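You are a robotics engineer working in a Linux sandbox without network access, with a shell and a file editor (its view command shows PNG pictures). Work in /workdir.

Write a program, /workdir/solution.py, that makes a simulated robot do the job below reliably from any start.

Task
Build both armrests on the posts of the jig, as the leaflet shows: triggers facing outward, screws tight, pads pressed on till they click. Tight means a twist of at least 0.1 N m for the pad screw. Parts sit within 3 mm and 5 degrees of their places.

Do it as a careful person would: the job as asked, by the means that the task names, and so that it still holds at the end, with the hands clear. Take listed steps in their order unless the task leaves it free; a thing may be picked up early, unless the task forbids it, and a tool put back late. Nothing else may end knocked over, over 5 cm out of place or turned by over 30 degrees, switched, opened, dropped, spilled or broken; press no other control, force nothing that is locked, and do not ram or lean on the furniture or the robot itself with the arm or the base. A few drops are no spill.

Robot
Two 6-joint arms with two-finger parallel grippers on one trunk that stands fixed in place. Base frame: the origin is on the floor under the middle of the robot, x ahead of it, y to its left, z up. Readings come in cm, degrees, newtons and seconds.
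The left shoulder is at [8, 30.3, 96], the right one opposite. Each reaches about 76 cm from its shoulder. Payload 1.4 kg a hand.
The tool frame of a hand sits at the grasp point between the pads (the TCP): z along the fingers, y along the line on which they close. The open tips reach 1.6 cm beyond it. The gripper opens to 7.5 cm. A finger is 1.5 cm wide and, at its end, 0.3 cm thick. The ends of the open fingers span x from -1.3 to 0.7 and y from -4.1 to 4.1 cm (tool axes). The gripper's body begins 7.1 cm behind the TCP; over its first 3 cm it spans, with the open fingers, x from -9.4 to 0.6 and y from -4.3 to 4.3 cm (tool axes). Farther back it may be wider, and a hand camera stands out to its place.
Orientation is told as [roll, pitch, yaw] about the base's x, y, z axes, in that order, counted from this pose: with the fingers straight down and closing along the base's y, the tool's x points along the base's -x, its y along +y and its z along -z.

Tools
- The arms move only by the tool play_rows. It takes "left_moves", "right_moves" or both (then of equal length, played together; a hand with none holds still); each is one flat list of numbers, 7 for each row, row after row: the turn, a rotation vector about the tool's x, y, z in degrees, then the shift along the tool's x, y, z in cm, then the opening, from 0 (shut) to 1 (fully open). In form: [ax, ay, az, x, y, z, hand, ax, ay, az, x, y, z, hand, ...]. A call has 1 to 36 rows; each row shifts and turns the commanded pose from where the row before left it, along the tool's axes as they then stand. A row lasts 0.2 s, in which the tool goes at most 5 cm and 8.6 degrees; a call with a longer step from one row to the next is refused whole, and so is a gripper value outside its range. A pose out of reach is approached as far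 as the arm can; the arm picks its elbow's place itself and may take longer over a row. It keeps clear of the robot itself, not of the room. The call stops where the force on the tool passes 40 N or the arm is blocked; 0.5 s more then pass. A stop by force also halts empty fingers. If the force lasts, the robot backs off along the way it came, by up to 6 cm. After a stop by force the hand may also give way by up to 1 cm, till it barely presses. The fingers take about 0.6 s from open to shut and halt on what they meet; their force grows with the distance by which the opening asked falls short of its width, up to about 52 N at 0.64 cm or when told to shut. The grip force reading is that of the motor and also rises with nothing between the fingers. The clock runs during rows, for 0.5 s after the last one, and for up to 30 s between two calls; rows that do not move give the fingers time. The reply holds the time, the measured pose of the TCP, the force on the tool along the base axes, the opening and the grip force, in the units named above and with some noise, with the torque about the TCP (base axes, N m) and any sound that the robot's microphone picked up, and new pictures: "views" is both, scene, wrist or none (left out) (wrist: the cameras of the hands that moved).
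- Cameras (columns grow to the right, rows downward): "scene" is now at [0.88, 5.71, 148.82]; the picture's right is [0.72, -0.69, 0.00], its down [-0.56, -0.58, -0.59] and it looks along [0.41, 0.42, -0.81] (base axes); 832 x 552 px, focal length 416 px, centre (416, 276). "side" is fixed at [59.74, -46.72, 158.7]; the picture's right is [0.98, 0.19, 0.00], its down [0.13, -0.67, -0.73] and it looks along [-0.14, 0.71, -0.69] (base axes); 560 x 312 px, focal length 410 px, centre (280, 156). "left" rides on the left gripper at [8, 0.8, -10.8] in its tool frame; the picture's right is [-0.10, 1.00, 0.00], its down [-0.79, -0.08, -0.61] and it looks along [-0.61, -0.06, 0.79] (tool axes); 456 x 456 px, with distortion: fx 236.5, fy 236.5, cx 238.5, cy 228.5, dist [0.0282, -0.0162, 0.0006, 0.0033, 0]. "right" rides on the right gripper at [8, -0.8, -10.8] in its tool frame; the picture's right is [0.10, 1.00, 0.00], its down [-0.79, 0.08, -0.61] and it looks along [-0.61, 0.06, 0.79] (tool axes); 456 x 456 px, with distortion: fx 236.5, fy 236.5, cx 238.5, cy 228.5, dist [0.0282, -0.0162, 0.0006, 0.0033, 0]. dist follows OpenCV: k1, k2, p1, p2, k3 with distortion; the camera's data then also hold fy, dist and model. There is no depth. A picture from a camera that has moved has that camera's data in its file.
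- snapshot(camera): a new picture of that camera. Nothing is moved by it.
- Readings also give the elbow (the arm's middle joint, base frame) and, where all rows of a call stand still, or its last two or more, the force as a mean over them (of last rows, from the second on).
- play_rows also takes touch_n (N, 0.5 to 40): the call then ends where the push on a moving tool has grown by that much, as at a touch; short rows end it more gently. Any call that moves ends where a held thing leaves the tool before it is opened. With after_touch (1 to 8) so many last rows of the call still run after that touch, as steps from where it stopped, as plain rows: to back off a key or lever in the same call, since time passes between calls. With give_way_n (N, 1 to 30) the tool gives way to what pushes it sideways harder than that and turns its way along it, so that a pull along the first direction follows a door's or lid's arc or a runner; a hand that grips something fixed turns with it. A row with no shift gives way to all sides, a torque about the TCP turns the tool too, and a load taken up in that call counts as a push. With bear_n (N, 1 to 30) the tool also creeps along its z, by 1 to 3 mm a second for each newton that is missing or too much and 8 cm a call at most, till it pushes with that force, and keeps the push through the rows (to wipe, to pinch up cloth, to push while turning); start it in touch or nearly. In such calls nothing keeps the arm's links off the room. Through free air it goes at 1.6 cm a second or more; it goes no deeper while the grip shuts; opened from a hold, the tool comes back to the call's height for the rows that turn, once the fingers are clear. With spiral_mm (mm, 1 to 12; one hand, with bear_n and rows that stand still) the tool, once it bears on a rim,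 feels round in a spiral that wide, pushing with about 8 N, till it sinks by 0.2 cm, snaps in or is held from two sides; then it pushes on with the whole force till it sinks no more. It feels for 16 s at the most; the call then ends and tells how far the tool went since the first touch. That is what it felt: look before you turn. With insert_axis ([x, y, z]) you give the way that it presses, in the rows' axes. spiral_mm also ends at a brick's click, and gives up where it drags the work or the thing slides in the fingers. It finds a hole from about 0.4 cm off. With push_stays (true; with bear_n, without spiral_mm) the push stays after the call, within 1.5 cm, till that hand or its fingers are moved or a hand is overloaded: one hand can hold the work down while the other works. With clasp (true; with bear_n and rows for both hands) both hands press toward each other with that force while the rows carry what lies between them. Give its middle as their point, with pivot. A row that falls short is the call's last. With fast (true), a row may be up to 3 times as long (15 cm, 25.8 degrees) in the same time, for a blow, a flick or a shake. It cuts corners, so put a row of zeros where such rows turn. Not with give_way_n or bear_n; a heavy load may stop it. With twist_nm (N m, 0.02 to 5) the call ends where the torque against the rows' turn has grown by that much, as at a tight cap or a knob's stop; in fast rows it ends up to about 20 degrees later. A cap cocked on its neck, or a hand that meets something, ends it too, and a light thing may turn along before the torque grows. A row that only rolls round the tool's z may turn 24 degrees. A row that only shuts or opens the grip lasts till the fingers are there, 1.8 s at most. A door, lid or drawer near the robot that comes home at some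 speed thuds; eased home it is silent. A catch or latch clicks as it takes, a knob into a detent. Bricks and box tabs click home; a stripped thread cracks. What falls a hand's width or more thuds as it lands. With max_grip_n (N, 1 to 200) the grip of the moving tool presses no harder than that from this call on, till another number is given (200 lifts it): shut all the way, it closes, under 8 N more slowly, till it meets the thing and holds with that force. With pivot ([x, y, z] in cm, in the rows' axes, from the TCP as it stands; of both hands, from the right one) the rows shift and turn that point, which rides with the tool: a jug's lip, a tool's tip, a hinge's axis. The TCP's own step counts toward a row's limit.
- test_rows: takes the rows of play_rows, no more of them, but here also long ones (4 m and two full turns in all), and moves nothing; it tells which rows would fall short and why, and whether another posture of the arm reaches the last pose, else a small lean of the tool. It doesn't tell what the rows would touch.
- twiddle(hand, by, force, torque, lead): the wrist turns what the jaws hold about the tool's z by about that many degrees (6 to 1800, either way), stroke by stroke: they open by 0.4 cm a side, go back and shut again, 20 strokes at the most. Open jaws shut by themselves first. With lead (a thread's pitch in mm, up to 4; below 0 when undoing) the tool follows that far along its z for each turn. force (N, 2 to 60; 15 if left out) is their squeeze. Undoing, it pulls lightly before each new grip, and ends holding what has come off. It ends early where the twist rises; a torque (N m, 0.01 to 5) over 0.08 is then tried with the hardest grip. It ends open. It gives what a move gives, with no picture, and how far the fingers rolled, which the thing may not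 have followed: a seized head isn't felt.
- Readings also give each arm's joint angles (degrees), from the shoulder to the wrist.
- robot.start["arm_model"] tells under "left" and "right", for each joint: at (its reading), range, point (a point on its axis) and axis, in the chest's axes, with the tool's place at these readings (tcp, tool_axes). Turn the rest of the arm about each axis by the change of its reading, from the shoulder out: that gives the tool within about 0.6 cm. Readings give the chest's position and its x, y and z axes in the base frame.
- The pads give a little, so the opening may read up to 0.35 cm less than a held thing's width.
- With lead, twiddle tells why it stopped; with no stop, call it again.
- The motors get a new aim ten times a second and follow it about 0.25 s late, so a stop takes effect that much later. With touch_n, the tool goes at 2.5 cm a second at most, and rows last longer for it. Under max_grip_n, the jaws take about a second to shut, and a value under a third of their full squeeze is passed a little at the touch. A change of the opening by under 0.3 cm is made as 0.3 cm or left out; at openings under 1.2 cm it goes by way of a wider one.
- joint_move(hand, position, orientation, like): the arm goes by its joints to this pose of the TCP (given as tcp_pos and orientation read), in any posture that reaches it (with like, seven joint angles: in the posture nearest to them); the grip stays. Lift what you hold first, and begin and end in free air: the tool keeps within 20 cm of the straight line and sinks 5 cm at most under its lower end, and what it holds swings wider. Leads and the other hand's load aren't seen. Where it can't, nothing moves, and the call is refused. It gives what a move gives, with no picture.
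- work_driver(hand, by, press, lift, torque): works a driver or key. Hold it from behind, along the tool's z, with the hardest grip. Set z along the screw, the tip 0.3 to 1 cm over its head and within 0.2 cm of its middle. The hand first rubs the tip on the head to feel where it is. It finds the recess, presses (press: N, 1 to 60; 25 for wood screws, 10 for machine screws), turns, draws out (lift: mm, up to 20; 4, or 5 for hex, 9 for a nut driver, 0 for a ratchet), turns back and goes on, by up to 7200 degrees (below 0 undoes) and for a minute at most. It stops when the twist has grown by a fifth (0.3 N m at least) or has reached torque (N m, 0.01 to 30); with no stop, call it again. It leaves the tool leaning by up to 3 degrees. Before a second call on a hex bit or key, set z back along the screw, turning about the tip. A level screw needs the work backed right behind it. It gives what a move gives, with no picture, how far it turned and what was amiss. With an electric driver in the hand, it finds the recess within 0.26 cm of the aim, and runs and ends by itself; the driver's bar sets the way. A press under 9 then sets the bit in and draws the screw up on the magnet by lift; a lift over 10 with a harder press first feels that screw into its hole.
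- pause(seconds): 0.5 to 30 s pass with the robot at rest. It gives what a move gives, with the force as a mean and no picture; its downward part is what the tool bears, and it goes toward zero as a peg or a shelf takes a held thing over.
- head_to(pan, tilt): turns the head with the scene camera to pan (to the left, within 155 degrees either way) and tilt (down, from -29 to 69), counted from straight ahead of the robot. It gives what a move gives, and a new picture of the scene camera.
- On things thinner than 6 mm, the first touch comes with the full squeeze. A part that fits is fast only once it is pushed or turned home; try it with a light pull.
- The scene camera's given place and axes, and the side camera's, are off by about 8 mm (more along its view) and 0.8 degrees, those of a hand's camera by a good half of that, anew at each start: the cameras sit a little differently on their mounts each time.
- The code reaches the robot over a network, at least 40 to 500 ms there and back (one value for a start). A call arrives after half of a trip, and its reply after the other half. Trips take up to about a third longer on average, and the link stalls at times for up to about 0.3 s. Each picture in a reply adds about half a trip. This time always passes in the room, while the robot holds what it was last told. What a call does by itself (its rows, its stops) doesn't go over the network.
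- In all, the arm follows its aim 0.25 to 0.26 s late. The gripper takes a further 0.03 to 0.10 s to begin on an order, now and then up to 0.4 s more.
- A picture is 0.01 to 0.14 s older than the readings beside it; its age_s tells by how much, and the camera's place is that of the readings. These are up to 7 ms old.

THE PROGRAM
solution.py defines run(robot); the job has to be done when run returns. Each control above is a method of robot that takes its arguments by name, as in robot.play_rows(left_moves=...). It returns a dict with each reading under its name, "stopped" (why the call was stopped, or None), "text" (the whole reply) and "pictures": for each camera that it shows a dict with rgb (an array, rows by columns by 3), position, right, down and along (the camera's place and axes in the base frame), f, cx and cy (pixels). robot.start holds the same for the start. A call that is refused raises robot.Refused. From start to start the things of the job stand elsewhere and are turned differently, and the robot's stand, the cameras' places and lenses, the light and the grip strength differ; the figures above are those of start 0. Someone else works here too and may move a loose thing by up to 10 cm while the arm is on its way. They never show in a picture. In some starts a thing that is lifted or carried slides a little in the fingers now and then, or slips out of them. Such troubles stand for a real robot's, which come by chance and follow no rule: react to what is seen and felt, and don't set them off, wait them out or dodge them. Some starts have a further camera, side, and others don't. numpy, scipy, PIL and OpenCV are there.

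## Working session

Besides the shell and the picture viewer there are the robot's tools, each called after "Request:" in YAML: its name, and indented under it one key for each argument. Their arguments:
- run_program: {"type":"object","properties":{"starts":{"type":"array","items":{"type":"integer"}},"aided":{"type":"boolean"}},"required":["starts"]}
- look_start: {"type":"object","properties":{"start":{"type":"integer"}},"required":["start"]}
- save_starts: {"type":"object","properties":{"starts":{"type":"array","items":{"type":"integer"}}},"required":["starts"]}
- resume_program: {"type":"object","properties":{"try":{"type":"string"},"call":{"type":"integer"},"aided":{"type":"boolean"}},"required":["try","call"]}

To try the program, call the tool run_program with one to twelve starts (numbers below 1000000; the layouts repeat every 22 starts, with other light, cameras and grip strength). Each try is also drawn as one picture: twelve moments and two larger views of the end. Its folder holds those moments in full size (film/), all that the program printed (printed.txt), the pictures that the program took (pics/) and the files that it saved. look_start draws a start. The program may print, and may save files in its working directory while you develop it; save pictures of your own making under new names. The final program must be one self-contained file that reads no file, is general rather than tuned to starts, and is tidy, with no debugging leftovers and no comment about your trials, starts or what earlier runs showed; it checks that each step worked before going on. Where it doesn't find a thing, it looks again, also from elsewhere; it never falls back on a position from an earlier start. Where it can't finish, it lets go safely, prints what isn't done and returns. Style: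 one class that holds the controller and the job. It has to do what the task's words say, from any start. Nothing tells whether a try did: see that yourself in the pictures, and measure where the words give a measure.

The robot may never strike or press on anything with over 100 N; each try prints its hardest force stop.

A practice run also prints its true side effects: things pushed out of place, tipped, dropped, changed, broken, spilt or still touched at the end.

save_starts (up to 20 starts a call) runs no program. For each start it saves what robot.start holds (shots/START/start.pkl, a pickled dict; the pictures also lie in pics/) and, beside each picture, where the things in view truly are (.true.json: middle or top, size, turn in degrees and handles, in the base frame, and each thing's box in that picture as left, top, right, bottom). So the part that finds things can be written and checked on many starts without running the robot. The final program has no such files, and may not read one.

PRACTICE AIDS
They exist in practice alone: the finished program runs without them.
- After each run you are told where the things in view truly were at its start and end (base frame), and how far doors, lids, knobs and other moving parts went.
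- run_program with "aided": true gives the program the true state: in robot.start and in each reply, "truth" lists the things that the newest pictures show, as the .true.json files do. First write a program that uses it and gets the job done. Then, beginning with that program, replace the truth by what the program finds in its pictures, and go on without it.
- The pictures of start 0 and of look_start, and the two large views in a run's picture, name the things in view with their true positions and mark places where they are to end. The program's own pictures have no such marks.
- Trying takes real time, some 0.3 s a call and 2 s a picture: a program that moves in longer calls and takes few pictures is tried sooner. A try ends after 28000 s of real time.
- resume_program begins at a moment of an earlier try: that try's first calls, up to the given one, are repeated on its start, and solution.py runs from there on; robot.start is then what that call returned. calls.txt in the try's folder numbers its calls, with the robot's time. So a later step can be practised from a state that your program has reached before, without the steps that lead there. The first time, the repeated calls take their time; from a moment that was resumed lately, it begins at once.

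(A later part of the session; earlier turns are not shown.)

```bash
cd /workdir; cat src/b3_vision.py | sed -n 1,274p
```

```text
# ---------------------------------------------------------------- fitting models to pictures

def body(kind, pose, parent=None, sigma=None):
    """Something with a pose, given in its parent's frame; sigma says how far a fit may shift and turn it."""
    return Record(kind=kind, pose=pose, usual=pose, parent=parent, sigma=sigma, step=np.zeros(6), loose=False, sure=False, tries=0, votes=0)


def world(item):
    pose = item.pose @ from_step(item.step) if item.step.any() else item.pose
    return pose if item.parent is None else world(item.parent) @ pose


def lineage(item):
    return [] if item is None else [item] + lineage(item.parent)


def finger_bodies(hand, opening):
    return [body(kind, np.diag([1, side, 1, 1]) @ shift(y=opening / 2), hand) for kind in ('finger', 'finger base') for side in (1, -1)]


def picture_pose(picture):
    u, _, vt = np.linalg.svd(np.array([picture['right'], picture['down'], picture['along']], float).T)
    pose = shift(*picture['position'])
    pose[:3, :3] = u @ vt
    return pose


def against_mat(rgb):
    """Logarithms of red by green, blue by green and green, counted from the colour of the mat."""
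    red, green, blue = np.moveaxis(np.log(rgb + 8), 2, 0)
    colour = np.dstack([red - green, blue - green, green])
    some = colour[::4, ::4].reshape(-1, 3)
    some = some[(abs(some - [-0.15, -0.15, 5]) < [0.27, 0.22, 0.9]).all(1)]
    if len(some) < 50:
        return colour - np.float32([-0.17, -0.15, 5])
    some = some[some[:, 0] < np.percentile(some[:, 0], 4) + 0.11]
    return colour - np.median(some[abs(some[:, 0] - np.percentile(some[:, 0], 35)) < 0.03], axis=0)


def make_view(picture, camera, robot_parts):
    rgb = cv2.GaussianBlur(picture['rgb'].astype(np.float32), (0, 0), 0.6)
    grey = rgb.mean(2, keepdims=True)
    tint = (rgb[..., 0] - rgb[..., 1]) / (rgb[..., 0] + rgb[..., 1] + 25)
    return Record(rgb=rgb, image=2.5 * (rgb - grey) + 0.58 * grey, tint=tint, colour=against_mat(rgb),
                  camera=camera, robot_parts=robot_parts,
                  focal=np.array([picture['f'], picture.get('fy', picture['f'])]),
                  centre=np.array([picture['cx'], picture['cy']]), dist=np.array(picture.get('dist', np.zeros(5))))


def distort(view, xy):
    k, x, y = view.dist, xy[..., 0], xy[..., 1]
    r = np.minimum(x * x + y * y, 2.5)
    gain = 1 + r * (k[0] + r * (k[1] + r * k[4]))
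    return np.stack([x * gain + 2 * k[2] * x * y + k[3] * (r + 2 * x * x), y * gain + k[2] * (r + 2 * y * y) + 2 * k[3] * x * y], -1)


def pixels(view, points):
    """Pixels of points that are given in the camera's frame."""
    return distort(view, points[..., :2] / np.maximum(points[..., 2:], 1e-3)) * view.focal + view.centre


def project(view, points):
    return pixels(view, apply(inv(world(view.camera)), points))


def on_plane(view, uv, height):
    """Where the rays through pixels meet a level plane."""
    xy = seen = (np.asarray(uv, float) - view.centre) / view.focal
    for _ in range(4):
        xy = xy + seen - distort(view, xy)
    eye = world(view.camera)
    rays = xy @ eye[:3, :2].T + eye[:3, 2]
    return eye[:3, 3] + rays * (height - eye[2, 3]) / np.minimum(rays[..., 2:], -1e-3)


def hidden(points, eye, blockers):
    """Which points a solid piece hides from the eye; blockers are pairs of a body and a margin."""
    blocked = np.zeros(len(points), bool)
    for item, margin in blockers:
        frame = inv(world(item))
        start = apply(frame, points)
        ray = apply(frame, eye) - start
        length = norm(ray)
        ray /= length[:, None]
        for part in MODELS[item.kind]:
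            if part.planes is not None:
                along = np.clip(((part.centre - start) * ray).sum(1), 0, length)
                near = np.nonzero(~blocked & (norm(start + ray * along[:, None] - part.centre) < part.radius + 0.3))[0]
                if len(near):
                    rate = ray[near] @ part.planes[:, :3].T + 1e-9
                    meet = (margin - part.planes[:, 3] - start[near] @ part.planes[:, :3].T) / rate
                    enter = np.where(rate < 0, meet, 0).max(1)
                    leave = np.where(rate > 0, meet, np.inf).min(1)
                    blocked[near] = (leave > np.maximum(enter, 0.1)) & (enter < length[near])
    return blocked


def outline_points(view, item, others):
    """Points along the visible outlines of a body's pieces, with the outward normals in the picture."""
    eye, pose = world(view.camera), world(item)
    local = inv(eye) @ pose
    points, normals, sources, shadows = [np.zeros((0, 3))], [np.zeros((0, 2))], [np.zeros((0, 4))], []
    for index, part in enumerate(MODELS[item.kind]):
        corners = apply(local, part.points)
        if not part.outline or corners[:, 2].min() < 1.5:
            continue
        flat_corners = corners[:, :2] / corners[:, 2:] * view.focal
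        ring = cv2.convexHull(flat_corners.astype(np.float32), returnPoints=False)[:, 0]
        ring = np.r_[ring, ring[0]]
        sides = np.diff(flat_corners[ring], axis=0)
        if part.outline == 'rim':
            shadows.append((index, flat_corners[ring[:-1]], unit(sides)[:, ::-1] * [1, -1]))
        ends = np.r_[0, np.cumsum(norm(sides))]
        if ends[-1] < 12:
            continue
        count = int(np.clip(ends[-1] / 3, 8, 6 * np.sqrt(ends[-1])))
        at = (np.arange(count) + 0.5) * ends[-1] / count
        before, k, after = (np.searchsorted(ends, (at + d) % ends[-1], 'right') - 1 for d in (-1.2, 0, 1.2))
        smooth = (unit(sides[before]) * unit(sides[after])).sum(1) > 0.55
        share = ((at - ends[k]) / (ends[k + 1] - ends[k]))[:, None]
        points.append((part.points[ring[k]] * (1 - share) + part.points[ring[k + 1]] * share)[smooth])
        normals.append((unit(sides[k])[:, ::-1] * [1, -1])[smooth])
        sources.append(np.c_[np.full(count, index), ring[k], ring[k + 1], share][smooth])
    points, normals, sources = map(np.vstack, (points, normals, sources))
    seen = apply(local, points)
    uv = pixels(view, seen)
    keep = (uv > 2).all(1) & (uv < np.array(view.rgb.shape[1::-1]) - 3).all(1)
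    outside = seen[:, :2] / seen[:, 2:] * view.focal + normals
    for _, corners, outward in shadows:
        keep &= ~np.isin(sources[:, 0], [index for index, *_ in shadows]) | (((outside[:, None] - corners) * outward).sum(2).max(1) > 0)
    blockers = [(other, -0.04) for other in others] + [(part, -0.04 if part is item else 0.1) for part in view.robot_parts]
    keep[keep] = ~hidden(apply(pose, points[keep]), eye[:3, 3], blockers)
    return points[keep], normals[keep], uv[keep], sources[keep]


def edge_profiles(image, uv, normals, reach):
    """Edge strength along each normal, in steps of half a pixel from -reach to reach."""
    offsets = np.arange(-2 * reach - 1, 2 * reach + 2) / 2
    lines = uv[:, None] + normals[:, None] * offsets[:, None]
    across = normals[:, None, ::-1] * [1, -1]
    colours = sum(cv2.remap(image, (lines + side * across).astype(np.float32), None, cv2.INTER_LINEAR,
                            borderMode=cv2.BORDER_REPLICATE) for side in (-0.8, 0, 0.8)) / 3
    change = colours[:, 2:] - colours[:, :-2]
    return 4 * abs(change) if image.ndim == 2 else norm(change) / (colours.mean((1, 2))[:, None] + 30)


def edge_strength(view, item, uv, normals, reach):
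    """Shiny things go by their tint where they lie on the mat, and elsewhere by their outermost edge."""
    if item.kind not in SHINY:
        return edge_profiles(view.image, uv, normals, reach)
    if world(item)[2, 3] < TABLE + 0.62 and item.loose:
        return edge_profiles(view.tint, uv, normals, reach)
    wide = edge_profiles(view.image, uv, normals, reach + 3)
    peaks = np.where((wide >= np.roll(wide, 1, 1)) & (wide >= np.roll(wide, -1, 1)), wide, 0)
    outer = np.max([np.roll(peaks, -k, 1) for k in range(3, 7)], 0)
    return (wide * np.where(outer > np.maximum(0.05, 0.3 * wide), 0.15, 1))[:, 6:-6]


def find_edges(view, item, uv, normals, reach, slide):
    """Offsets along the normals to the nearest clear edges, and their weights. Slide lets the outline move as a whole first."""
    strength = edge_strength(view, item, uv, normals, reach + slide)
    offsets = np.arange(strength.shape[1]) / 2 - reach - slide
    clear = np.minimum(strength, 0.08 + 0.15 * strength)
    rows, expected = np.arange(len(uv)), np.zeros(len(uv))
    if slide:
        moves = np.array([m for m in itertools.product(np.arange(-slide, slide + 0.5), repeat=2) if np.hypot(*m) <= slide])
        scores = clear[rows, np.rint(2 * (moves @ normals.T + reach + slide)).astype(int)].mean(1)
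        expected = normals @ moves[(scores * (1 - 0.1 * norm(moves) / slide)).argmax()]
    peak = (strength[:, 1:-1] >= strength[:, :-2]) & (strength[:, 1:-1] >= strength[:, 2:])
    distance = (offsets[1:-1] - expected[:, None]) / reach
    score = peak * clear[:, 1:-1] * np.exp(-1.4 * distance ** 2) * (abs(distance) <= 1)
    k = score.argmax(1) + 1
    a, b, c = strength[rows, k - 1], strength[rows, k], strength[rows, k + 1]
    found = offsets[k] + 0.5 * np.clip((a - c) / (2 * (a - 2 * b + c) - 1e-9), -0.5, 0.5)
    return found, np.where(score.max(1) > 0, np.clip((b - 0.02) / 0.08, 0, 1), 0)


def edge_slopes(view, spots, normals):
    """For points on an outline, how many pixels it moves along its normal for each cm that the point moves."""
    eye = world(view.camera)
    seen = apply(inv(eye), spots)
    return np.c_[normals, -(normals * seen[:, :2]).sum(1) / seen[:, 2]] * view.focal[0] / seen[:, 2:] @ eye[:3, :3].T


def information(view, item, others):
    """How well a view tells the shifts and turns of a body, along the body's own axes."""
    points, normals, _, _ = outline_points(view, item, others)
    slopes = edge_slopes(view, apply(world(item), points), normals) @ world(item)[:3, :3]
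    jacobian = np.c_[slopes, np.radians(np.cross(points, slopes))]
    jacobian -= jacobian.sum(0) / (len(points) + 6)
    return jacobian.T @ jacobian / (0.4 + len(points) / 100)


def step_slopes(view, item, points, normals, free):
    """For points on a body's outline, how many pixels it moves along its normal with each step of the free bodies."""
    spots = apply(world(item), points)
    slope, columns = edge_slopes(view, spots, normals), [np.zeros((len(spots), 0))]
    for b in free:
        sign, frame = (b in lineage(item)) - (b in lineage(view.camera)), world(b)
        columns += [sign * slope @ frame[:3, :3], sign * np.radians(np.cross(spots - frame[:3, 3], slope)) @ frame[:3, :3]]
    return np.hstack(columns)


def search(sightings, others, free, spread=2.0, reach=16, count=120):
    """Let the outlines snap to edges from many first guesses at the free bodies' steps, and keep the best outcome."""
    sigma, slopes, profiles, shares = np.concatenate([b.sigma for b in free]), [], [], []
    for view, item in sightings:
        points, normals, uv, _ = outline_points(view, item, others)
        if len(uv):
            slopes.append(step_slopes(view, item, points, normals, free) * sigma)
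            profiles.append(edge_strength(view, item, uv, normals, reach))
            shares.append(np.full(len(uv), 1 / np.sqrt(1 + len(uv) / 50)))
    if not slopes:
        return
    slopes, strength, shares = np.vstack(slopes), np.vstack(profiles), np.concatenate(shares)
    peaks = (strength >= np.roll(strength, 1, 1)) * (strength >= np.roll(strength, -1, 1)) * np.clip((strength - 0.02) / 0.08, 0, 0.85 + strength)
    offsets, rows = np.arange(strength.shape[1]) / 2 - reach, np.arange(len(slopes))
    steps = np.random.default_rng(0).normal(size=(count, len(sigma))) * np.linspace(0, 1.5 * spread, count)[:, None]
    for width in (5, 4, 3, 2, 2, 1.5, 1.5):
        lures = peaks[:, None] * np.float32(np.exp(-1.4 * ((offsets - offsets[:, None]) / width) ** 2))
        at = np.rint(2 * (steps @ slopes.T + reach)).astype(int).clip(0, len(offsets) - 1)
        found, weights = offsets[lures.argmax(2)[rows, at]], lures.max(2)[rows, at] * shares
        scores = weights.sum(1) - 5 * np.log(1 + (steps ** 2).sum(1) / 5)
        weighted = slopes.T * weights[:, None]
        steps = np.linalg.solve(weighted @ slopes + np.eye(len(sigma)) / spread, weighted @ found[..., None])[..., 0]
    for b, step in zip(free, (steps[scores.argmax()] * sigma).reshape(-1, 6)):
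        b.step = b.step + step


def fit(sightings, others, reaches=(4, 3, 2, 2), slide=0):
    """Move the free bodies till the outlines of each (view, body) pair lie on edges. Leaves each one's covariance.

    Returns for each pair how many outline points are in view and the share of them that lies on an edge."""
    free = []
    for view, item in sightings:
        free += [b for b in lineage(view.camera) + lineage(item) if b.sigma is not None and b not in free]
    prior = np.concatenate([np.broadcast_to(b.sigma, 6) for b in free] + [np.zeros(0)]) ** -2.0
    for stage, reach in enumerate(reaches):
        measured = []
        for view, item in sightings:
            points, normals, uv, _ = outline_points(view, item, others)
            found, weights = find_edges(view, item, uv, normals, reach, slide * (stage == 0)) if len(uv) else (np.zeros(0),) * 2
            measured.append((points, normals, (uv * normals).sum(1) + found, weights))
        for repeat in range(3):
            normal_matrix = np.diag(prior)
            pull = prior * np.concatenate([b.step for b in free] + [np.zeros(0)])
            results = []
            for (view, item), (points, normals, targets, weights) in zip(sightings, measured):
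                miss = (project(view, apply(world(item), points)) * normals).sum(1) - targets
                jacobian = step_slopes(view, item, points, normals, free)
                scale = 0.25 * reach + (slide if stage == repeat == 0 else 0)
                w = weights / (1 + (miss / scale) ** 2) / 0.6 ** 2
                # Blur and glare widen or narrow a whole outline a little; that says nothing of its distance.
                swell = w @ jacobian / (w.sum() + 0.25 ** -2)
                normal_matrix += jacobian.T @ (jacobian * w[:, None]) - np.outer(w @ jacobian, swell)
                pull += jacobian.T @ (w * miss) - swell * (w @ miss)
                results.append((len(miss), ((abs(miss) < 1) * (weights > 0.15)).sum() / max(len(miss), 1)))
            covariance = np.linalg.inv(normal_matrix)
            for k, (b, change) in enumerate(zip(free, (covariance @ pull).reshape(-1, 6))):
                b.step = b.step - change
                b.covariance = covariance[6 * k:6 * k + 6, 6 * k:6 * k + 6]
    return np.array(results)


def overall(results):
    """Of the outline points of several sightings together, the share that lies on edges."""
    return results[:, 0] @ results[:, 1] / max(results[:, 0].sum(), 1)


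def accept(item):
    """Take a fitted step over into a body's pose."""
    item.pose, item.step = item.pose @ from_step(item.step), np.zeros(6)
```

```bash
cd /workdir; cat runs/100_start220/printed.txt; cat runs/100_start213/printed.txt; ls runs/100_start220; ls runs/100_start220/pics | wc -l; ls runs/092_start132/*.pkl runs/092_start128/*.pkl runs/092_start129/*.pkl | tr '\n' ' '; cat runs/100_start213/pics/487_right.json
```

```text
Setback while trying to mount a trigger: the trigger is no longer where it was
Setback while trying to mount a trigger: no hand gets at the trigger
Setback while trying to mount a trigger: no trigger was found
Setback while trying to mount a trigger: no hand gets at the trigger
Setback while trying to mount a trigger: no hand gets at the trigger
Setback while trying to mount a trigger: no hand gets at the trigger
Setback while trying to mount a trigger: no hand gets at the trigger
Setback while trying to mount a trigger: no hand gets at the trigger
Setback while trying to mount a trigger: no hand gets at the trigger
Not done: find the parts; mount a trigger; mount a spring; mount a plate; mount a screw; tighten the screws; mount a pad; take the hands clear.
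Setback while trying to mount a column: the screw is not in the fingers
Setback while trying to mount a plate: the plate does not go in
Setback while trying to mount a plate: the plate does not go in
Both armrests are built.
calls.txt
film
film.png
pics
printed.txt
solution.py
422
runs/092_start128/log.pkl runs/092_start128/state_0034.pkl runs/092_start128/state_0048.pkl runs/092_start128/state_0076.pkl runs/092_start128/state_0096.pkl runs/092_start128/state_0128.pkl runs/092_start128/state_0145.pkl runs/092_start128/state_0170.pkl runs/092_start128/state_0185.pkl runs/092_start128/state_0216.pkl runs/092_start128/state_0220.pkl runs/092_start128/state_0223.pkl runs/092_start128/state_0251.pkl runs/092_start128/state_0283.pkl runs/092_start128/state_0315.pkl runs/092_start128/state_0327.pkl runs/092_start128/state_0330.pkl runs/092_start128/state_0361.pkl runs/092_start128/state_0379.pkl runs/092_start128/state_0393.pkl runs/092_start128/state_0410.pkl runs/092_start128/state_0418.pkl runs/092_start128/state_0433.pkl runs/092_start128/state_0450.pkl runs/092_start128/state_0474.pkl runs/092_start128/state_0503.pkl runs/092_start128/state_0506.pkl runs/092_start128/state_0521.pkl runs/092_start128/state_0551.pkl runs/092_start128/state_0554.pkl runs/092_start128/state_0576.pkl runs/092_start128/state_0610.pkl runs/092_start128/state_0613.pkl runs/092_start128/state_0642.pkl runs/092_start128/state_0645.pkl runs/092_start128/state_0845.pkl runs/092_start128/state_0864.pkl runs/092_start128/state_0874.pkl runs/092_start128/state_0877.pkl runs/092_start128/state_0905.pkl runs/092_start128/state_0920.pkl runs/092_start128/state_0949.pkl runs/092_start128/state_0961.pkl runs/092_start128/state_0962.pkl runs/092_start128/state_inventory.pkl runs/092_start128/state_setup.pkl runs/092_start129/log.pkl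 runs/092_start129/state_0033.pkl runs/092_start129/state_0118.pkl runs/092_start129/state_0142.pkl runs/092_start129/state_0164.pkl runs/092_start129/state_0194.pkl runs/092_start129/state_0212.pkl runs/092_start129/state_0243.pkl runs/092_start129/state_0276.pkl runs/092_start129/state_0307.pkl runs/092_start129/state_0349.pkl runs/092_start129/state_0401.pkl runs/092_start129/state_0442.pkl runs/092_start129/state_0481.pkl runs/092_start129/state_0509.pkl runs/092_start129/state_0511.pkl runs/092_start129/state_0555.pkl runs/092_start129/state_0559.pkl runs/092_start129/state_0577.pkl runs/092_start129/state_0596.pkl runs/092_start129/state_0599.pkl runs/092_start129/state_0640.pkl runs/092_start129/state_0642.pkl runs/092_start129/state_0673.pkl runs/092_start129/state_0677.pkl runs/092_start129/state_0909.pkl runs/092_start129/state_0933.pkl runs/092_start129/state_0962.pkl runs/092_start129/state_0974.pkl runs/092_start129/state_0994.pkl runs/092_start129/state_1026.pkl runs/092_start129/state_1040.pkl runs/092_start129/state_1041.pkl runs/092_start129/state_inventory.pkl runs/092_start129/state_setup.pkl runs/092_start132/log.pkl runs/092_start132/state_0032.pkl runs/092_start132/state_0047.pkl runs/092_start132/state_0057.pkl runs/092_start132/state_0074.pkl runs/092_start132/state_0107.pkl runs/092_start132/state_0144.pkl runs/092_start132/state_0180.pkl runs/092_start132/state_0184.pkl runs/092_start132/state_0190.pkl runs/092_start132/state_0215.pkl runs/092_start132/state_0229.pkl runs/092_start132/state_0260.pkl runs/092_start132/state_0293.pkl runs/092_start132/state_0341.pkl runs/092_start132/state_0373.pkl runs/092_start132/state_0395.pkl runs/092_start132/state_0425.pkl runs/092_start132/state_0441.pkl runs/092_start132/state_0454.pkl runs/092_start132/state_0467.pkl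 runs/092_start132/state_0506.pkl runs/092_start132/state_0509.pkl runs/092_start132/state_0550.pkl runs/092_start132/state_0553.pkl runs/092_start132/state_0594.pkl runs/092_start132/state_0597.pkl runs/092_start132/state_0624.pkl runs/092_start132/state_0628.pkl runs/092_start132/state_0630.pkl runs/092_start132/state_0821.pkl runs/092_start132/state_0825.pkl runs/092_start132/state_0878.pkl runs/092_start132/state_0880.pkl runs/092_start132/state_0909.pkl runs/092_start132/state_0921.pkl runs/092_start132/state_0989.pkl runs/092_start132/state_1006.pkl runs/092_start132/state_1038.pkl runs/092_start132/state_1050.pkl runs/092_start132/state_1051.pkl runs/092_start132/state_inventory.pkl runs/092_start132/state_setup.pkl {"position": [44.25, -17.14, 93.02], "right": [-0.5371, 0.843, -0.0316], "down": [0.0264, 0.0543, 0.9982], "along": [0.8431, 0.5352, -0.0514], "f": 236.5, "cx": 238.5, "cy": 228.5, "fy": 236.5, "dist": [0.0282, -0.0162, 0.0006, 0.0033, 0], "model": "radial", "age_s": 0.03}
```

```bash
cd /workdir; cat > t1.py <<'E'
from hk import *
import time
D=load('runs/092_start132/state_0180.pkl');D.leaning=None
print([(t.kind,t.loose,t.pose[:3,3].round(1).tolist()) for t in D.things])
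trs=D.loose('trigger');tr=trs[0]
for t in D.things:
    if t.kind=='block': print('block',t.pose.round(1).tolist(),getattr(t,'boxes',None))
for xy in [(18,37.9),(20,37.9),(22,37.9),(24,37.9),(18,42),(18,30),(22,30),(18,22),(22,22)]:
    out=[]
    for yaw in (0,45,90,135):
        tr.pose=flat(*xy,yaw)
        out.append(round(float(D.ease_of_pick(tr)),2))
    print(xy,out)
tr.pose=flat(18,37.9,30)
arm=D.arms['left']
for g in list(twisted_grasps(tr))[:0]: pass
gr=list(twisted_grasps(tr));tools=tr.pose@np.array([g.approach for g in gr])
for arm in D.arms.values():
    low,high=inverse(arm,tools),inverse(arm,shift(z=3.5)@tools);room=np.minimum(joint_room(low),joint_room(high))
    print(arm.name,(room>0).sum(),len(room),room.max(),low[room.argmax()])
    if (room>0).any():
        gap=D.clearance(arm,low[room>0],4,ignore=[tr],table=False,load=False,partner=False,sweep=3.5);print(gap.max())
E
time python3 t1.py; sed -n 1,219p src/a_geo.py | grep -n "LIMITS\|def joint_room" -A6 | head -60; grep -n "def clearance" -A42 src/c_motion.py; grep -n "def obstacles" -A14 src/c_motion.py
```

```text
[('jig', False, [48.0, 35.5, 74.0]), ('block', False, [48.0, 35.5, 74.0]), ('driver', False, [69.1, 34.2, 74.6]), ('holder', False, [69.2, 34.3, 74.0]), ('block', False, [60.6, 48.0, 74.0]), ('pad', True, [79.3, 12.4, 74.0]), ('column', False, [52.8, 30.5, 77.5]), ('column', False, [43.1, 40.5, 77.4]), ('plate', True, [35.7, 59.0, 74.1]), ('plate', True, [63.7, 19.8, 74.0]), ('trigger', False, [42.2, 41.4, 84.3]), ('trigger', True, [26.1, 23.7, 74.0]), ('screw', True, [25.2, 29.3, 74.5]), ('screw', True, [46.6, 14.5, 74.5]), ('screw', True, [54.9, 18.6, 74.5]), ('spring', True, [40.9, 13.8, 74.0]), ('pad', True, [14.0, 64.2, 74.0]), ('spring', True, [38.2, 47.4, 74.0]), ('screw', True, [59.8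, 36.2, 74.4])]
block [[0.7, -0.7, 0.0, 48.0], [0.7, 0.7, 0.0, 35.5], [0.0, 0.0, 1.0, 74.0], [0.0, 0.0, 0.0, 1.0]] ((27, 40, -100, 100, 0, 60), (-60, 40, 58, 100, 0, 24), (-14, 11, -47.4, -44.6, 0, 0.9), (-14.5, 14.5, -100, -49, 0, 2.9))
block [[0.7, -0.7, 0.2, 60.6], [0.7, 0.7, 0.2, 48.0], [-0.3, 0.0, 1.0, 74.0], [0.0, 0.0, 0.0, 1.0]] ((0, 20, np.float64(-5.803682401430834), np.float64(39.2523855972696), -5, 30),)
(18, 37.9) [inf, inf, inf, 1.25]
(20, 37.9) [1.06, 0.12, 0.45, 0.02]
(22, 37.9) [0.11, 0.03, 0.12, 0.03]
(24, 37.9) [0.12, 0.04, 0.13, 0.03]
(18, 42) [inf, 1.74, 0.32, 0.46]
(18, 30) [inf, inf, inf, 1.5]
(22, 30) [0.44, 0.16, 0.01, 0.76]
(18, 22) [inf, inf, inf, 1.29]
(22, 22) [0.04, 0.04, 0.03, 0.04]
left 160 400 35.49874518215776 [-32.55  34.66 128.5   41.59  91.53  -2.74]
0.012772992758435464
right 9 400 32.561511058480505 [ 84.78  75.83  56.56 -15.69 112.4   11.68]
-2.3533178495609186
86:LIMITS = np.array([[-140, 165], [-85, 115], [16, 172], [-85, 85], [5, 175], [-115, 115]], float)
87-FINGERS_DOWN = np.diag([-1.0, 1.0, -1.0, 1.0])
88-FULL_OPENING = 7.5
89-STIFFNESS = np.radians([80, 80, 80, 10, 10, 10])
90-SWEEP = np.array([0.8, 0.8, 0.6, 0.3, 0.25, 0.15])
91-PARKED = np.array([-115, 12, 72, 62, 90, 0.0])
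92-BACKLASH = np.array([0.14, 0.02, 0, 0, 0.01, 0.05])
--
148:def joint_room(q):
149-    """Degrees left to the nearest joint limit or to the straight elbow; negative if out of reach."""
150:    room = np.minimum(q - LIMITS[:, 0], LIMITS[:, 1] - q) - [0, 0, 8, 0, 0, 0]
151-    return np.nan_to_num(room.min(-1), nan=-99)
152-
153-
154-def beads(a, b, count, radius):
155-    return np.c_[np.linspace(a, b, count), np.full(count, radius)]
156-
74:    def clearance(self, arm, q, opening=None, ignore=(), table=True, load=True, partner=True, spare=0, sweep=0):
75-        """Gap between the arm at joint angles q (..., 6) and everything else; spare is given up of the allowance round its bulky parts."""
76-        opening = arm.width if opening is None else opening
77-        hand, links = self.body(arm, q, opening)
78-        if arm.held and load:
79-            hand = np.concatenate([hand, place_beads(forward(arm, q) @ arm.grip, box_beads(BOXES[arm.held.kind]))], -2)
80-        spheres = np.concatenate([hand, links], -2)
81-        spheres[..., 3] = np.maximum(spheres[..., 3] - spare, 0)
82-        gap = box_gap(spheres, *self.obstacles([arm.held, *ignore], sweep))
83-        bulky = spheres if table else spheres[..., 2 * len(FINGER):2 * len(FINGER) + len(PALM), :]
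84-        gap = np.minimum(gap, (bulky[..., 2] - bulky[..., 3]).min(-1) - TABLE)
85-        commanded = place_beads(forward(arm.nominal, q - arm.offset), bulk(opening))
86-        gap = np.minimum(gap, box_gap(commanded, *TRUNK))
87-        if partner:
88-            gap = np.minimum(gap, self.apart(arm, q, self.joints(self.other(arm))))
89-        return gap
90-
91-    def apart(self, arm, q, other_q):
92-        """Gap between the arm at joint angles q (..., 6) and the other arm at other_q."""
93-        ours, theirs = self.outline(arm, q)[..., None, :], self.outline(self.other(arm), other_q)
94-        return (norm(ours[..., :3] - theirs[:, :3]) - ours[..., 3] - theirs[:, 3]).min((-1, -2))
95-
96-    def outline(self, arm, q):
97-        """A few large spheres round a whole arm, to keep the two arms apart."""
98-        poses = link_poses(arm, q)
99-        hand = np.array([[0, 0, 0, 3], [-1.5, 0, -3.5, 4.5], [-2, 0, -7, 6], [-7, 0, -7, 6], [-4.4, 0, -13, 4.5],
100-                         [3, 0, -12, 2.5], [8.7, 0, -12, 3]])
101-        return np.concatenate([place_beads(pose, spheres) for pose, spheres in zip(poses, ARM + [hand])], -2)
102-
103-    def headroom(self):
104-        """How high over the table the hands travel: above any loose part, wherever it may have been put."""
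105-        return 4.0 if self.posts and not self.open_seats('column') else 9.7
106-
107-    # ------------------------------------------------------------ moving
108-
109-    def play(self, arm, aims, hold=0, **options):
110-        """Send commanded joint angles to the arm as rows; returns the last reply."""
111-        rows, last = [], arm.aim
112-        for aim in np.clip(aims, *(LIMITS + [-2.6, 2.6]).T):
113-            for count in itertools.count(1):
114-                poses = forward(arm.nominal, np.linspace(last, aim, count + 1))
115-                steps = to_step(inv(poses[:-1]) @ poses[1:])
116-                if norm(steps[:, :3]).max() < 4.8 and norm(steps[:, 3:]).max() < 8.4:
58:    def obstacles(self, ignore=(), sweep=0):
59-        """The boxes round all things. Drawn out downward by sweep, they also bar a way from so far above."""
60-        frames, halves = [], []
61-        for thing in self.things:
62-            if not any(thing is t for t in ignore):
63-                for box in np.reshape(getattr(thing, 'boxes', None) or BOXES[thing.kind], (-1, 3, 2)):
64-                    frames.append(inv(shift(z=-sweep / 2) @ thing.pose @ shift(*box.mean(1))))
65-                    halves.append((box[:, 1] - box[:, 0] + sweep * abs(thing.pose[2, :3])) / 2)
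66-        return frames, halves
67-
68-    def body(self, arm, q, opening):
69-        """Spheres on the hand, and spheres on the links of the arm."""
70-        poses = link_poses(arm, q)
71-        links = np.concatenate([place_beads(pose, spheres) for pose, spheres in zip(poses, ARM)], -2)
72-        return place_beads(poses[3], hand_beads(opening)), links
real	0m3.609s
user	0m3.700s
sys	0m0.052s
```

View /workdir/runs/100_start220/film.png

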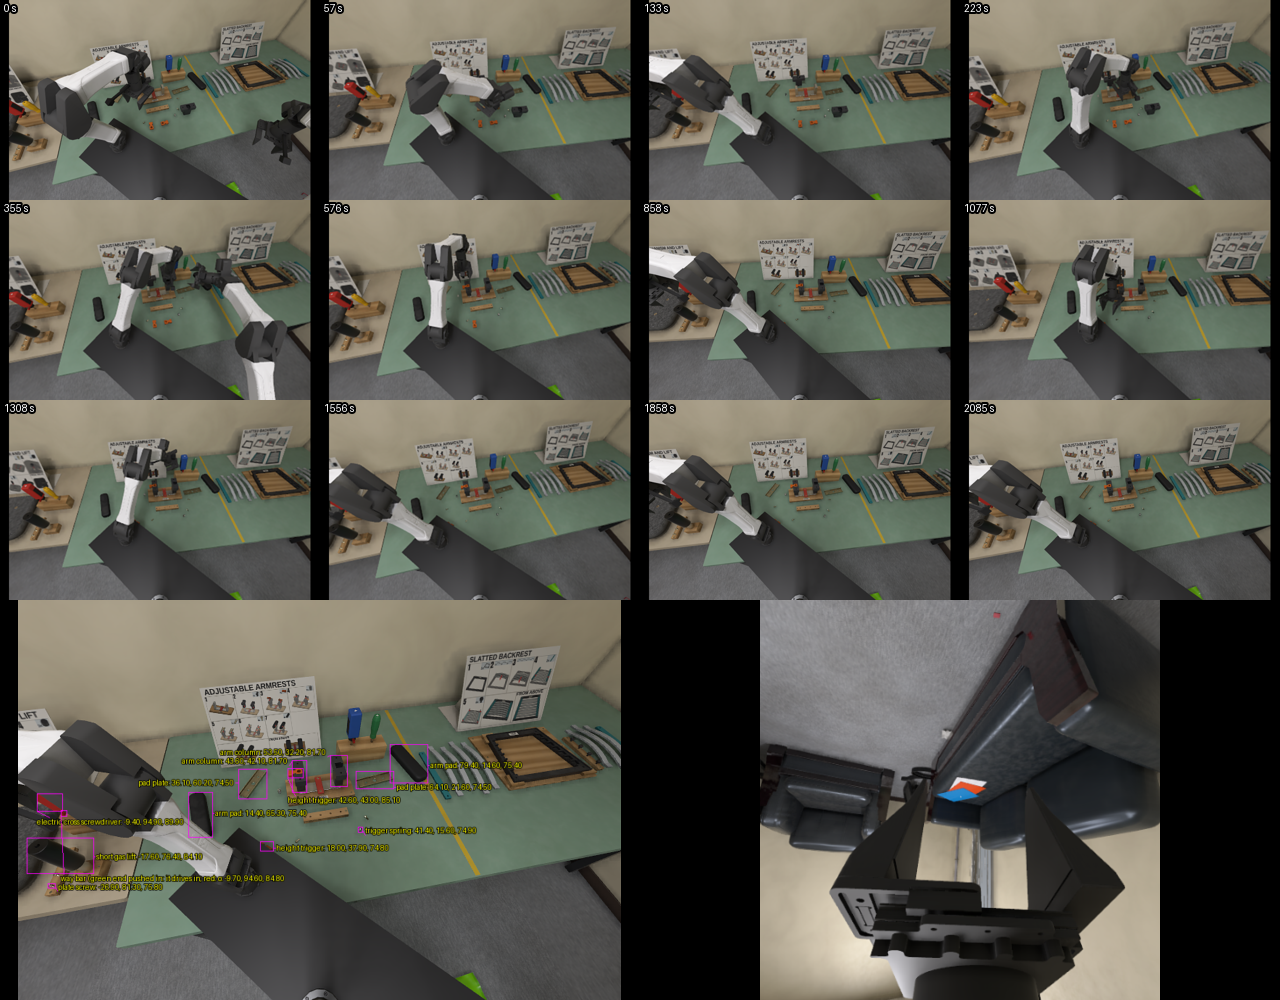

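```bash
cd /workdir; cat > t2.py <<'E'
from hk import *
import time,sys
M=sys.modules[Dev.__mro__[1].__module__]
D=load('runs/092_start132/state_0180.pkl');D.leaning=None
tr=D.loose('trigger')[0]
base=list(M.ROUGH_GRASPS['trigger'])
for low in (-30,-40,-50):
    M.ROUGH_GRASPS['trigger']=[grasp(pinch(x, 0, 0.3, h, t), width, twists=(0, -15, 15, -30, 30)) for x, h, width in ((-1.35, 0, 2.4), (-1.35, 180, 2.4), (0, 90, 4.9), (0, -90, 4.9)) for t in np.arange(low,66,5.)]
    for xy in [(18,37.9),(17,37.9),(17,25)]:
        out=[]
        for yaw in range(0,360,30):
            tr.pose=flat(*xy,yaw);out.append(round(float(D.ease_of_pick(tr)),1))
        print(low,xy,out)
print(M.TRUNK)
E
time python3 t2.py; grep -n "def bulk" -B2 -A10 src/a_geo.py; grep -n "TRUNK" src/*.py; grep -n "def pinch" -A6 src/*.py; sed -n 1,80p devb.py
```

```text
-30 (18, 37.9) [inf, inf, inf, inf, inf, 1.0, 0.8, 0.1, 0.1, inf, inf, inf]
-30 (17, 37.9) [inf, inf, inf, inf, inf, inf, 1.5, 0.5, inf, inf, inf, inf]
-30 (17, 25) [inf, inf, inf, inf, inf, inf, 1.2, 1.2, inf, inf, inf, inf]
-40 (18, 37.9) [inf, inf, inf, inf, 1.4, 1.0, 0.8, 0.1, 0.1, inf, inf, inf]
-40 (17, 37.9) [inf, inf, inf, inf, inf, 3.3, 1.5, 0.5, inf, inf, inf, inf]
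-40 (17, 25) [inf, inf, inf, 1.3, inf, 0.6, 0.6, 0.7, inf, 1.3, inf, inf]
-50 (18, 37.9) [inf, inf, inf, inf, 1.4, 1.0, 0.8, 0.1, 0.1, inf, inf, inf]
-50 (17, 37.9) [inf, inf, inf, inf, inf, 3.3, 1.5, 0.5, inf, inf, inf, inf]
-50 (17, 25) [inf, inf, inf, 1.3, inf, 0.6, 0.6, 0.7, inf, 1.3, inf, inf]
([array([[  1.,   0.,   0.,   4.],
       [  0.,   1.,   0.,   0.],
       [  0.,   0.,   1., -60.],
       [  0.,   0.,   0.,   1.]]), array([[  1.,   0.,   0.,   4.],
       [  0.,   1.,   0.,   0.],
       [  0.,   0.,   1., -60.],
       [  0.,   0.,   0.,   1.]])], array([[20.7, 38. , 41. ],
       [20.7, 45. , 28.5]]))
181-
182-
183:def bulk(opening=FULL_OPENING):
184-    """Spheres on the gripper's body, and the corners of its fingers."""
185-    corners = ((0.7, opening / 2 + 0.35, 1.6), (0.7, opening / 2 + 2.25, -5.1), (-9.4, opening / 2 + 2.25, -5.1))
186-    return np.vstack([GRIPPER] + [beads([x, -y, z], [x, y, z], 2, 0) for x, y, z in corners])
187-
188-
189-def place_beads(pose, spheres):
190-    centres = apply(pose, spheres[:, :3])
191-    return np.concatenate([centres, np.broadcast_to(spheres[:, 3:], centres.shape[:-1] + (1,))], -1)
192-
193-
src/a_geo.py:175:TRUNK = [shift(4, 0, -60)] * 2, np.array([[20.7, 38, 41], [20.7, 45, 28.5]])
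src/c_motion.py:86:        gap = np.minimum(gap, box_gap(commanded, *TRUNK))
src/a_geo.py:213:def pinch(x, y, low, heading, tilt):
src/a_geo.py-214-    """A tool pose with a level closing line, the fingertips over (x, y) and their lowest corner at low."""
src/a_geo.py-215-    pose = rot(Z, heading) @ rot(Y, -tilt) @ FINGERS_DOWN
src/a_geo.py-216-    middle = apply(pose, [0.1, 0, 1.1])
src/a_geo.py-217-    lowest = apply(pose, [[0.65, 0, 1.55], [-0.45, 0, 1.55]])[:, 2].min()
src/a_geo.py-218-    return shift(x - middle[0], y - middle[1], low - lowest) @ pose
src/a_geo.py-219-
import pickle,sys,glob,os,traceback,time
SRC=''.join(open(f).read() for f in sorted(glob.glob('/workdir/src/*.py')))
open('/tmp/SRC.py','w').write(SRC)
exec(compile(SRC,'/tmp/SRC.py','exec'))
np.set_printoptions(precision=2,suppress=True,linewidth=220)
KIND={'arm column':'column','height trigger':'trigger','trigger spring':'spring','pad plate':'plate','pad screw':'screw','arm pad':'pad','electric cross screwdriver':'driver'}
def overlay(view,items,others=None,box=None,sc=2,gam=.75):
    rgb=np.clip(view.rgb,0,255)
    if box is None: box=(0,0,rgb.shape[1],rgb.shape[0])
    x0,y0,x1,y1=box
    im=cv2.warpAffine(rgb,np.array([[sc,0,-x0*sc],[0,sc,-y0*sc]],float),(int((x1-x0)*sc),int((y1-y0)*sc)),flags=cv2.INTER_CUBIC)
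    im=(255*(np.clip(im[...,::-1],0,255)/255.)**gam).astype(np.uint8).copy()
    for it in items:
        p,n,uv,_=outline_points(view,it,items if others is None else others)
        for u,nn in zip((uv-[x0,y0])*sc,n): cv2.circle(im,tuple(int(x) for x in np.round(u*16)),10,(255,255,0),-1,cv2.LINE_AA,4)
    return im
def around(view,p,half): 
    u=project(view,np.array(p,float));return (u[0]-half,u[1]-half,u[0]+half,u[1]+half)
def fmt(a):
    if isinstance(a,np.ndarray): return '['+' '.join('%.2f'%x if abs(x)<10 else '%.0f'%x for x in a.ravel())+']'
    return '%.2f'%a if isinstance(a,(float,np.floating)) else str(a)
def readlog(run,only=None):
    L=[]
    with open('runs/%s/log.pkl'%run,'rb') as f:
        while f.peek(1):
            e=pickle.load(f);L+=e if isinstance(e,list) else [e]
    return L
import json
class Halt(Exception): pass
class R0: start={}
class Dev(ArmrestBuilder):
    troubles=0
    def __init__(s,robot,state=None):
        s.log=[('start',{},dict(robot.start),{})];s.marks=[];s.out=open('notes.txt','w',buffering=1);s.t0=time.time()
        if state is None: s.n=0;super().__init__(robot)
        else: vars(s).update(pickle.load(open(state,'rb')));s.sounds=[];s.robot=robot;s.reply=robot.start;s.log*=s.n+1;[vars(a).setdefault('lens',make_view(pickle.load(open('/workdir/shots/14/start.pkl','rb'))['pictures'][a.name],None,[])) for a in s.arms.values()];[vars(a).setdefault('friction',np.ones(6)) for a in s.arms.values()];[vars(a).setdefault('relief',0) for a in s.arms.values()];[vars(p).setdefault('driven',{}) for p in s.posts];vars(s).setdefault('last_seen',np.zeros(3));vars(s).setdefault('mislaid',set());vars(s).setdefault('vain_looks',[]);vars(s).setdefault('unsure',None);vars(s).setdefault('leaning',None)
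    def checkpoint(s,tag):
        if s.counted and not os.path.exists('state_inventory.pkl') and tag not in('inventory','setup'): s.checkpoint('inventory')
        if not os.path.exists('state_setup.pkl') and tag!='setup': s.checkpoint('setup')
        s.when=s.reply['time_s'];s.truths(tag)
        pickle.dump({k:v for k,v in vars(s).items() if k not in('robot','log','marks','out','t0','reply','troubles')},open('state_%s.pkl'%tag,'wb'));s.note('CHECKPOINT',tag,'t=%.0f real=%.0f'%(s.reply['time_s'],time.time()-s.t0))
    def note(s,*a,pictures=()):
        print(s.n,*map(fmt,a),file=s.out);s.troubles+=a[0]=='TROUBLE'
        for k,(v,items) in enumerate(pictures):
            it=[i for i in items if i.kind not in('jig','finger')][-1] if any(i.kind not in('jig','finger') for i in items) else items[0]
            c=apply(world(it),PARTS[it.kind].marks[0] if it.kind in PARTS else [0,0,0]);half=dict(pad=170,plate=130,column=130,driver=90,trigger=70).get(it.kind,48)
            cv2.imwrite('o%03d_%s_%d.jpg'%(s.n,a[0].split()[0],k),overlay(v,items,box=around(v,c,half),sc=230/half,gam=.7),[1,92])
    def call(s,control,**k):
        if s.robot is not R0:
            lim=json.load(open('/workdir/dev.json'))
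            if time.time()-s.t0>lim['real'] or s.troubles>lim['troubles']: raise Halt('dev limit')
        d=super().call(control,**k);s.n+=1
        s.flush()
        s.log.append((control,k,dict(d),{h:dict(q=s.joints(a),aim=a.aim.copy(),read=a.read.copy(),slack=a.slack.copy(),width=a.width,mount=a.mount,held=a.held and a.held.kind,grip=a.grip,base=a.base,offset=a.offset) for h,a in s.arms.items()}))
        if d.get('truth') and d.get('pictures'): s.seen_truth={(t['name'],tuple(t['centre'])):t for t in d['truth'] if t['name'] in KIND}
        extra=[l for l in d['text'].split('\n') if 'sound' in l.lower() or 'click' in l.lower() or 'heard' in l.lower()]
        if d.get('stopped') or extra: s.note('!! stopped',d.get('stopped'),extra)
        return d
    def play(s,arm,aims,**k):
        d=super().play(arm,aims,**k);s.log[-1][3][arm.name]['aim']=arm.aim.copy();return d
    def truths(s,tag):
        T=[t for t in getattr(s,'seen_truth',{}).values()]
        s.note('  truth',' '.join('%s(%.1f %.1f %.1f y%s t%s)'%(KIND[t['name']][:3],*t['centre'],t.get('yaw') and int(t['yaw']),t.get('tilt')) for t in T if t['centre'][2]>79.5 and KIND[t['name']]!='driver' or t.get('tilt',0)>4 and KIND[t['name']]!='screw'))
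    def mark(s,*tag): s.marks.append((len(s.log)-1,*tag))
    def flush(s):
        if hasattr(s.robot,'play_rows'):
            with open('log.pkl','ab') as f:
                for e in s.log: pickle.dump(e,f)
            s.log=[]
    def save(s): s.flush();s.note('END t=%.0f real=%.0f cpu=%.0f'%(s.reply['time_s'],time.time()-s.t0,time.process_time()))
    def tell(s,kind,near,cam='scene'):
        d=s.call('snapshot',camera=cam)
        T=[t for t in d.get('truth',[]) if KIND.get(t['name'])==kind and norm(np.array(t['centre'][:2])-near[:2])<9]
        s.note('TRUTH',kind,[(t['centre'],t.get('yaw'),t.get('tilt'),{k:v for k,v in t.items() if k not in('name','centre','size','yaw','tilt','foot_top_z')}) for t in T]);return T
real	0m8.959s
user	0m9.088s
sys	0m0.072s
```

```bash
cd /workdir; cat > t3.py <<'E'
import glob,re
for d in sorted(glob.glob('runs/09[012]_*')):
    L=[l.strip()[:110] for l in open(d+'/printed.txt') if 'INSERTED spring' in l]
    print(d,L)
E
python3 t3.py | cut -c1-260; ls runs/092_start129/pics | sed -n 330,345p; sed -n 480,492p runs/100_start213/calls.txt; ls runs/100_start213/pics | grep -E "^4[6-9]" | grep png | tr '\n' ' '; ls -d runs/*start125 runs/*start103 runs/*start213
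```

```text
runs/090_start103 []
runs/090_start104 []
runs/090_start105 []
runs/090_start106 []
runs/090_start107 []
runs/090_start108 []
runs/090_start109 []
runs/090_start110 []
runs/090_start111 []
runs/090_start112 []
runs/090_start113 []
runs/090_start114 []
runs/091_start115 []
runs/091_start116 []
runs/091_start117 []
runs/091_start118 []
runs/091_start119 []
runs/091_start120 []
runs/091_start121 []
runs/091_start122 []
runs/091_start123 []
runs/091_start124 []
runs/091_start125 []
runs/091_start126 []
runs/092_start127 []
runs/092_start128 []
runs/092_start129 []
runs/092_start130 []
runs/092_start131 []
runs/092_start132 []
runs/092_start133 []
runs/092_start134 []
runs/092_start135 []
runs/092_start136 []
runs/092_start137 []
runs/092_start138 []
441_right.png
442_left.json
442_left.png
447_right.json
447_right.png
448_left.json
448_left.png
454_right.json
454_right.png
455_left.json
455_left.png
458_right.json
458_right.png
459_right.json
459_right.png
468_right.json
480 1530.6 s play_rows
481 1532.8 s play_rows
482 1535.0 s play_rows
483 1535.1 s snapshot
484 1535.2 s snapshot
485 1538.2 s play_rows
486 1538.3 s snapshot
487 1538.4 s snapshot
488 1541.0 s play_rows
489 1542.8 s play_rows
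490 1544.6 s play_rows
491 1546.4 s play_rows
492 1548.1 s play_rows
460_left.png 462_right.png 463_left.png 465_right.png 466_left.png 472_right.png 473_left.png 478_right.png 479_left.png 487_right.png 488_left.png 490_left.png 491_left.png runs/090_start103
runs/091_start125
runs/100_start213
```

```bash
cd /workdir; cat > sp.py <<'E'
from hk import *
from PIL import Image
def pic(f):
    p=json.load(open(f+'.json'));p['rgb']=np.array(Image.open(f+'.png').convert('RGB'));return p
def cases():
    for d in sorted(glob.glob('runs/09[012]_*')):
        ns=[int(l.split()[0]) for l in open(d+'/notes.txt') if 'INSERTED spring' in l]
        for n in sorted(set(ns)):
            f='%s/state_%04d.pkl'%(d,n)
            if not os.path.exists(f): continue
            D=load(f);D.leaning=None
            P={}
            for k in (n-1,n,n+1,n-2):
                for h in ('left','right'):
                    g='%s/pics/%03d_%s'%(d,k,h)
                    if os.path.exists(g+'.png') and h not in P and k in (n,n+1): P[h]=pic(g)
            if len(P)<2: print('skip',d,n);continue
            D.reply={'pictures':P}
            sp=[t for t in D.things if t.kind=='spring' and not t.loose]
            yield d,n,D,sp
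E
cat > t4.py <<'E'
from sp import *
print(os.popen("grep -h 'INSERTED spring' runs/09[012]_*/notes.txt | awk '{print $4}' | sort -n | tr '\n' ' '").read())
for d,n,D,sp in cases():
    print(d,n,len(sp),[ (a.name,D.tool(a)[:3,3].round(1)) for a in D.arms.values()],[t.pose[:3,3].round(1) for t in sp]);break
E
python3 t4.py; grep -n -B3 -A2 'INSERTED spring' runs/092_start129/notes.txt | cut -c1-170; ls runs/092_start129/pics | grep -E "^(34[5-9]|35[01])" ; grep -n "def call" -A28 src/c_motion.py
```

```text
0.74 0.75 0.75 0.76 0.76 0.76 0.80 0.81 0.81 0.82 0.82 0.83 0.84 0.85 0.85 0.86 0.86 0.86 0.86 0.87 0.87 0.88 0.88 0.88 0.88 0.88 0.88 0.88 0.89 0.89 0.89 0.90 0.91 0.92 0.92 0.92 0.92 0.92 0.93 0.93 0.93 0.93 0.93 0.93 0.93 0.94 0.96 0.96 0.96 0.96 0.96 0.96 0.96 0.96 0.96 0.96 0.96 0.96 0.96 0.96 0.97 0.97 0.97 1.00 1.00 1.00 1.00 1.00 1.00 1.00 1.00 
skip runs/090_start103 303
skip runs/090_start103 368
skip runs/090_start105 323
skip runs/090_start105 349
skip runs/090_start106 288
skip runs/090_start106 322
skip runs/090_start107 310
skip runs/090_start107 331
skip runs/090_start108 204
skip runs/090_start108 233
skip runs/090_start109 360
skip runs/090_start109 388
skip runs/090_start110 223
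skip runs/090_start110 269
skip runs/090_start111 208
skip runs/090_start111 241
skip runs/090_start112 270
skip runs/090_start112 320
skip runs/090_start113 230
skip runs/090_start113 266
skip runs/090_start114 270
skip runs/090_start114 296
skip runs/091_start115 245
skip runs/091_start115 273
skip runs/091_start116 341
skip runs/091_start116 366
skip runs/091_start118 352
runs/091_start118 375 2 [('left', array([43.3, -3.8, 93.7])), ('right', array([ 54.4, -10. ,  91.4]))] [array([55. ,  4.4, 84.8]), array([55. , -9.6, 84.8])]
257-345   probe 0.29 0.45 0.20 [-0.13 0.00] 0.76
258-345 down [0.05 0.08 0.24]
259-349 inspected [17 0.82 13 0.85] [-0.08 -0.01 0.10 -0.18 -0.70 -0.08] [0.82 0.86 0.87 0.88 0.82]
260:349 INSERTED spring 0.83 [0.07 0.10]
261-349   truth col(55.6 4.0 81.7 y90 t0) tri(55.5 5.4 85.1 y90 t0) spr(55.5 4.0 85.8 y74 t0) col(55.6 -10.0 81.7 y-90 t0) tri(55.6 -11.4 85.1 y-90 t0)
262-349 CHECKPOINT 0349 t=1192 real=965
--
292-397   probe 0.13 0.16 0 [-0.01 0.01] 1.00
293-397 down [0.04 -0.14 0.37]
294-401 inspected [16 0.88 10 0.90] [-0.03 0.04 0.08 -0.97 -1.09 -0.13] [0.88 0.86 0.93 0.86 0.87]
295:401 INSERTED spring 0.88 [0.04 0.08]
296-401   truth col(55.6 4.0 81.7 y90 t0) tri(55.5 5.4 85.1 y90 t0) spr(55.5 4.0 85.8 y74 t0) col(55.6 -10.0 81.7 y-90 t0) tri(55.5 -11.4 85.1 y-90 t0) spr(55.5 -10.1 85.
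297-401 CHECKPOINT 0401 t=1366 real=1105
345_right.json
345_right.png
350_left.json
350_left.png
351_right.json
351_right.png
23:    def call(self, control, **arguments):
24-        reply = getattr(self.robot, control)(**arguments)
25-        if 'left_tcp_pos' in reply:
26-            self.take_readings(reply)
27-        self.sounds += [line for line in reply['text'].split('\n') if line.startswith('heard')]
28-        return reply
29-
30-    def take_readings(self, reply):
31-        self.reply = reply
32-        for arm in self.arms.values():
33-            roll, pitch, yaw = reply[arm.name + '_orientation']
34-            arm.read_pose = shift(*reply[arm.name + '_tcp_pos']) @ rot(Z, yaw) @ rot(Y, pitch) @ rot(X, roll) @ FINGERS_DOWN
35-            coarse = np.delete(reply[arm.name + '_joint angles'], 2)
36-            weights = np.array([6, 6, 6, 1, 1, 1])
37-            misses = to_step(inv(forward(arm.nominal, coarse + NUDGES)) @ arm.read_pose) * weights
38-            slope = (misses[0] - misses[1:]).T / NUDGES.max()
39-            read = coarse + np.linalg.solve(slope.T @ slope + np.eye(6), slope.T @ misses[0])
40-            if arm.read is not None:
41-                arm.slack = np.clip(arm.slack - (read - arm.read), -arm.backlash, arm.backlash)
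42-            arm.read = read
43-            arm.width = reply[arm.name + '_opening']
44-            if arm.held:
45-                arm.held.pose = self.tool(arm) @ arm.grip
46-
47-    def joints(self, arm):
48-        return arm.read + arm.offset + arm.slack
49-
50-    def tool(self, arm):
51-        return forward(arm, self.joints(arm))
```

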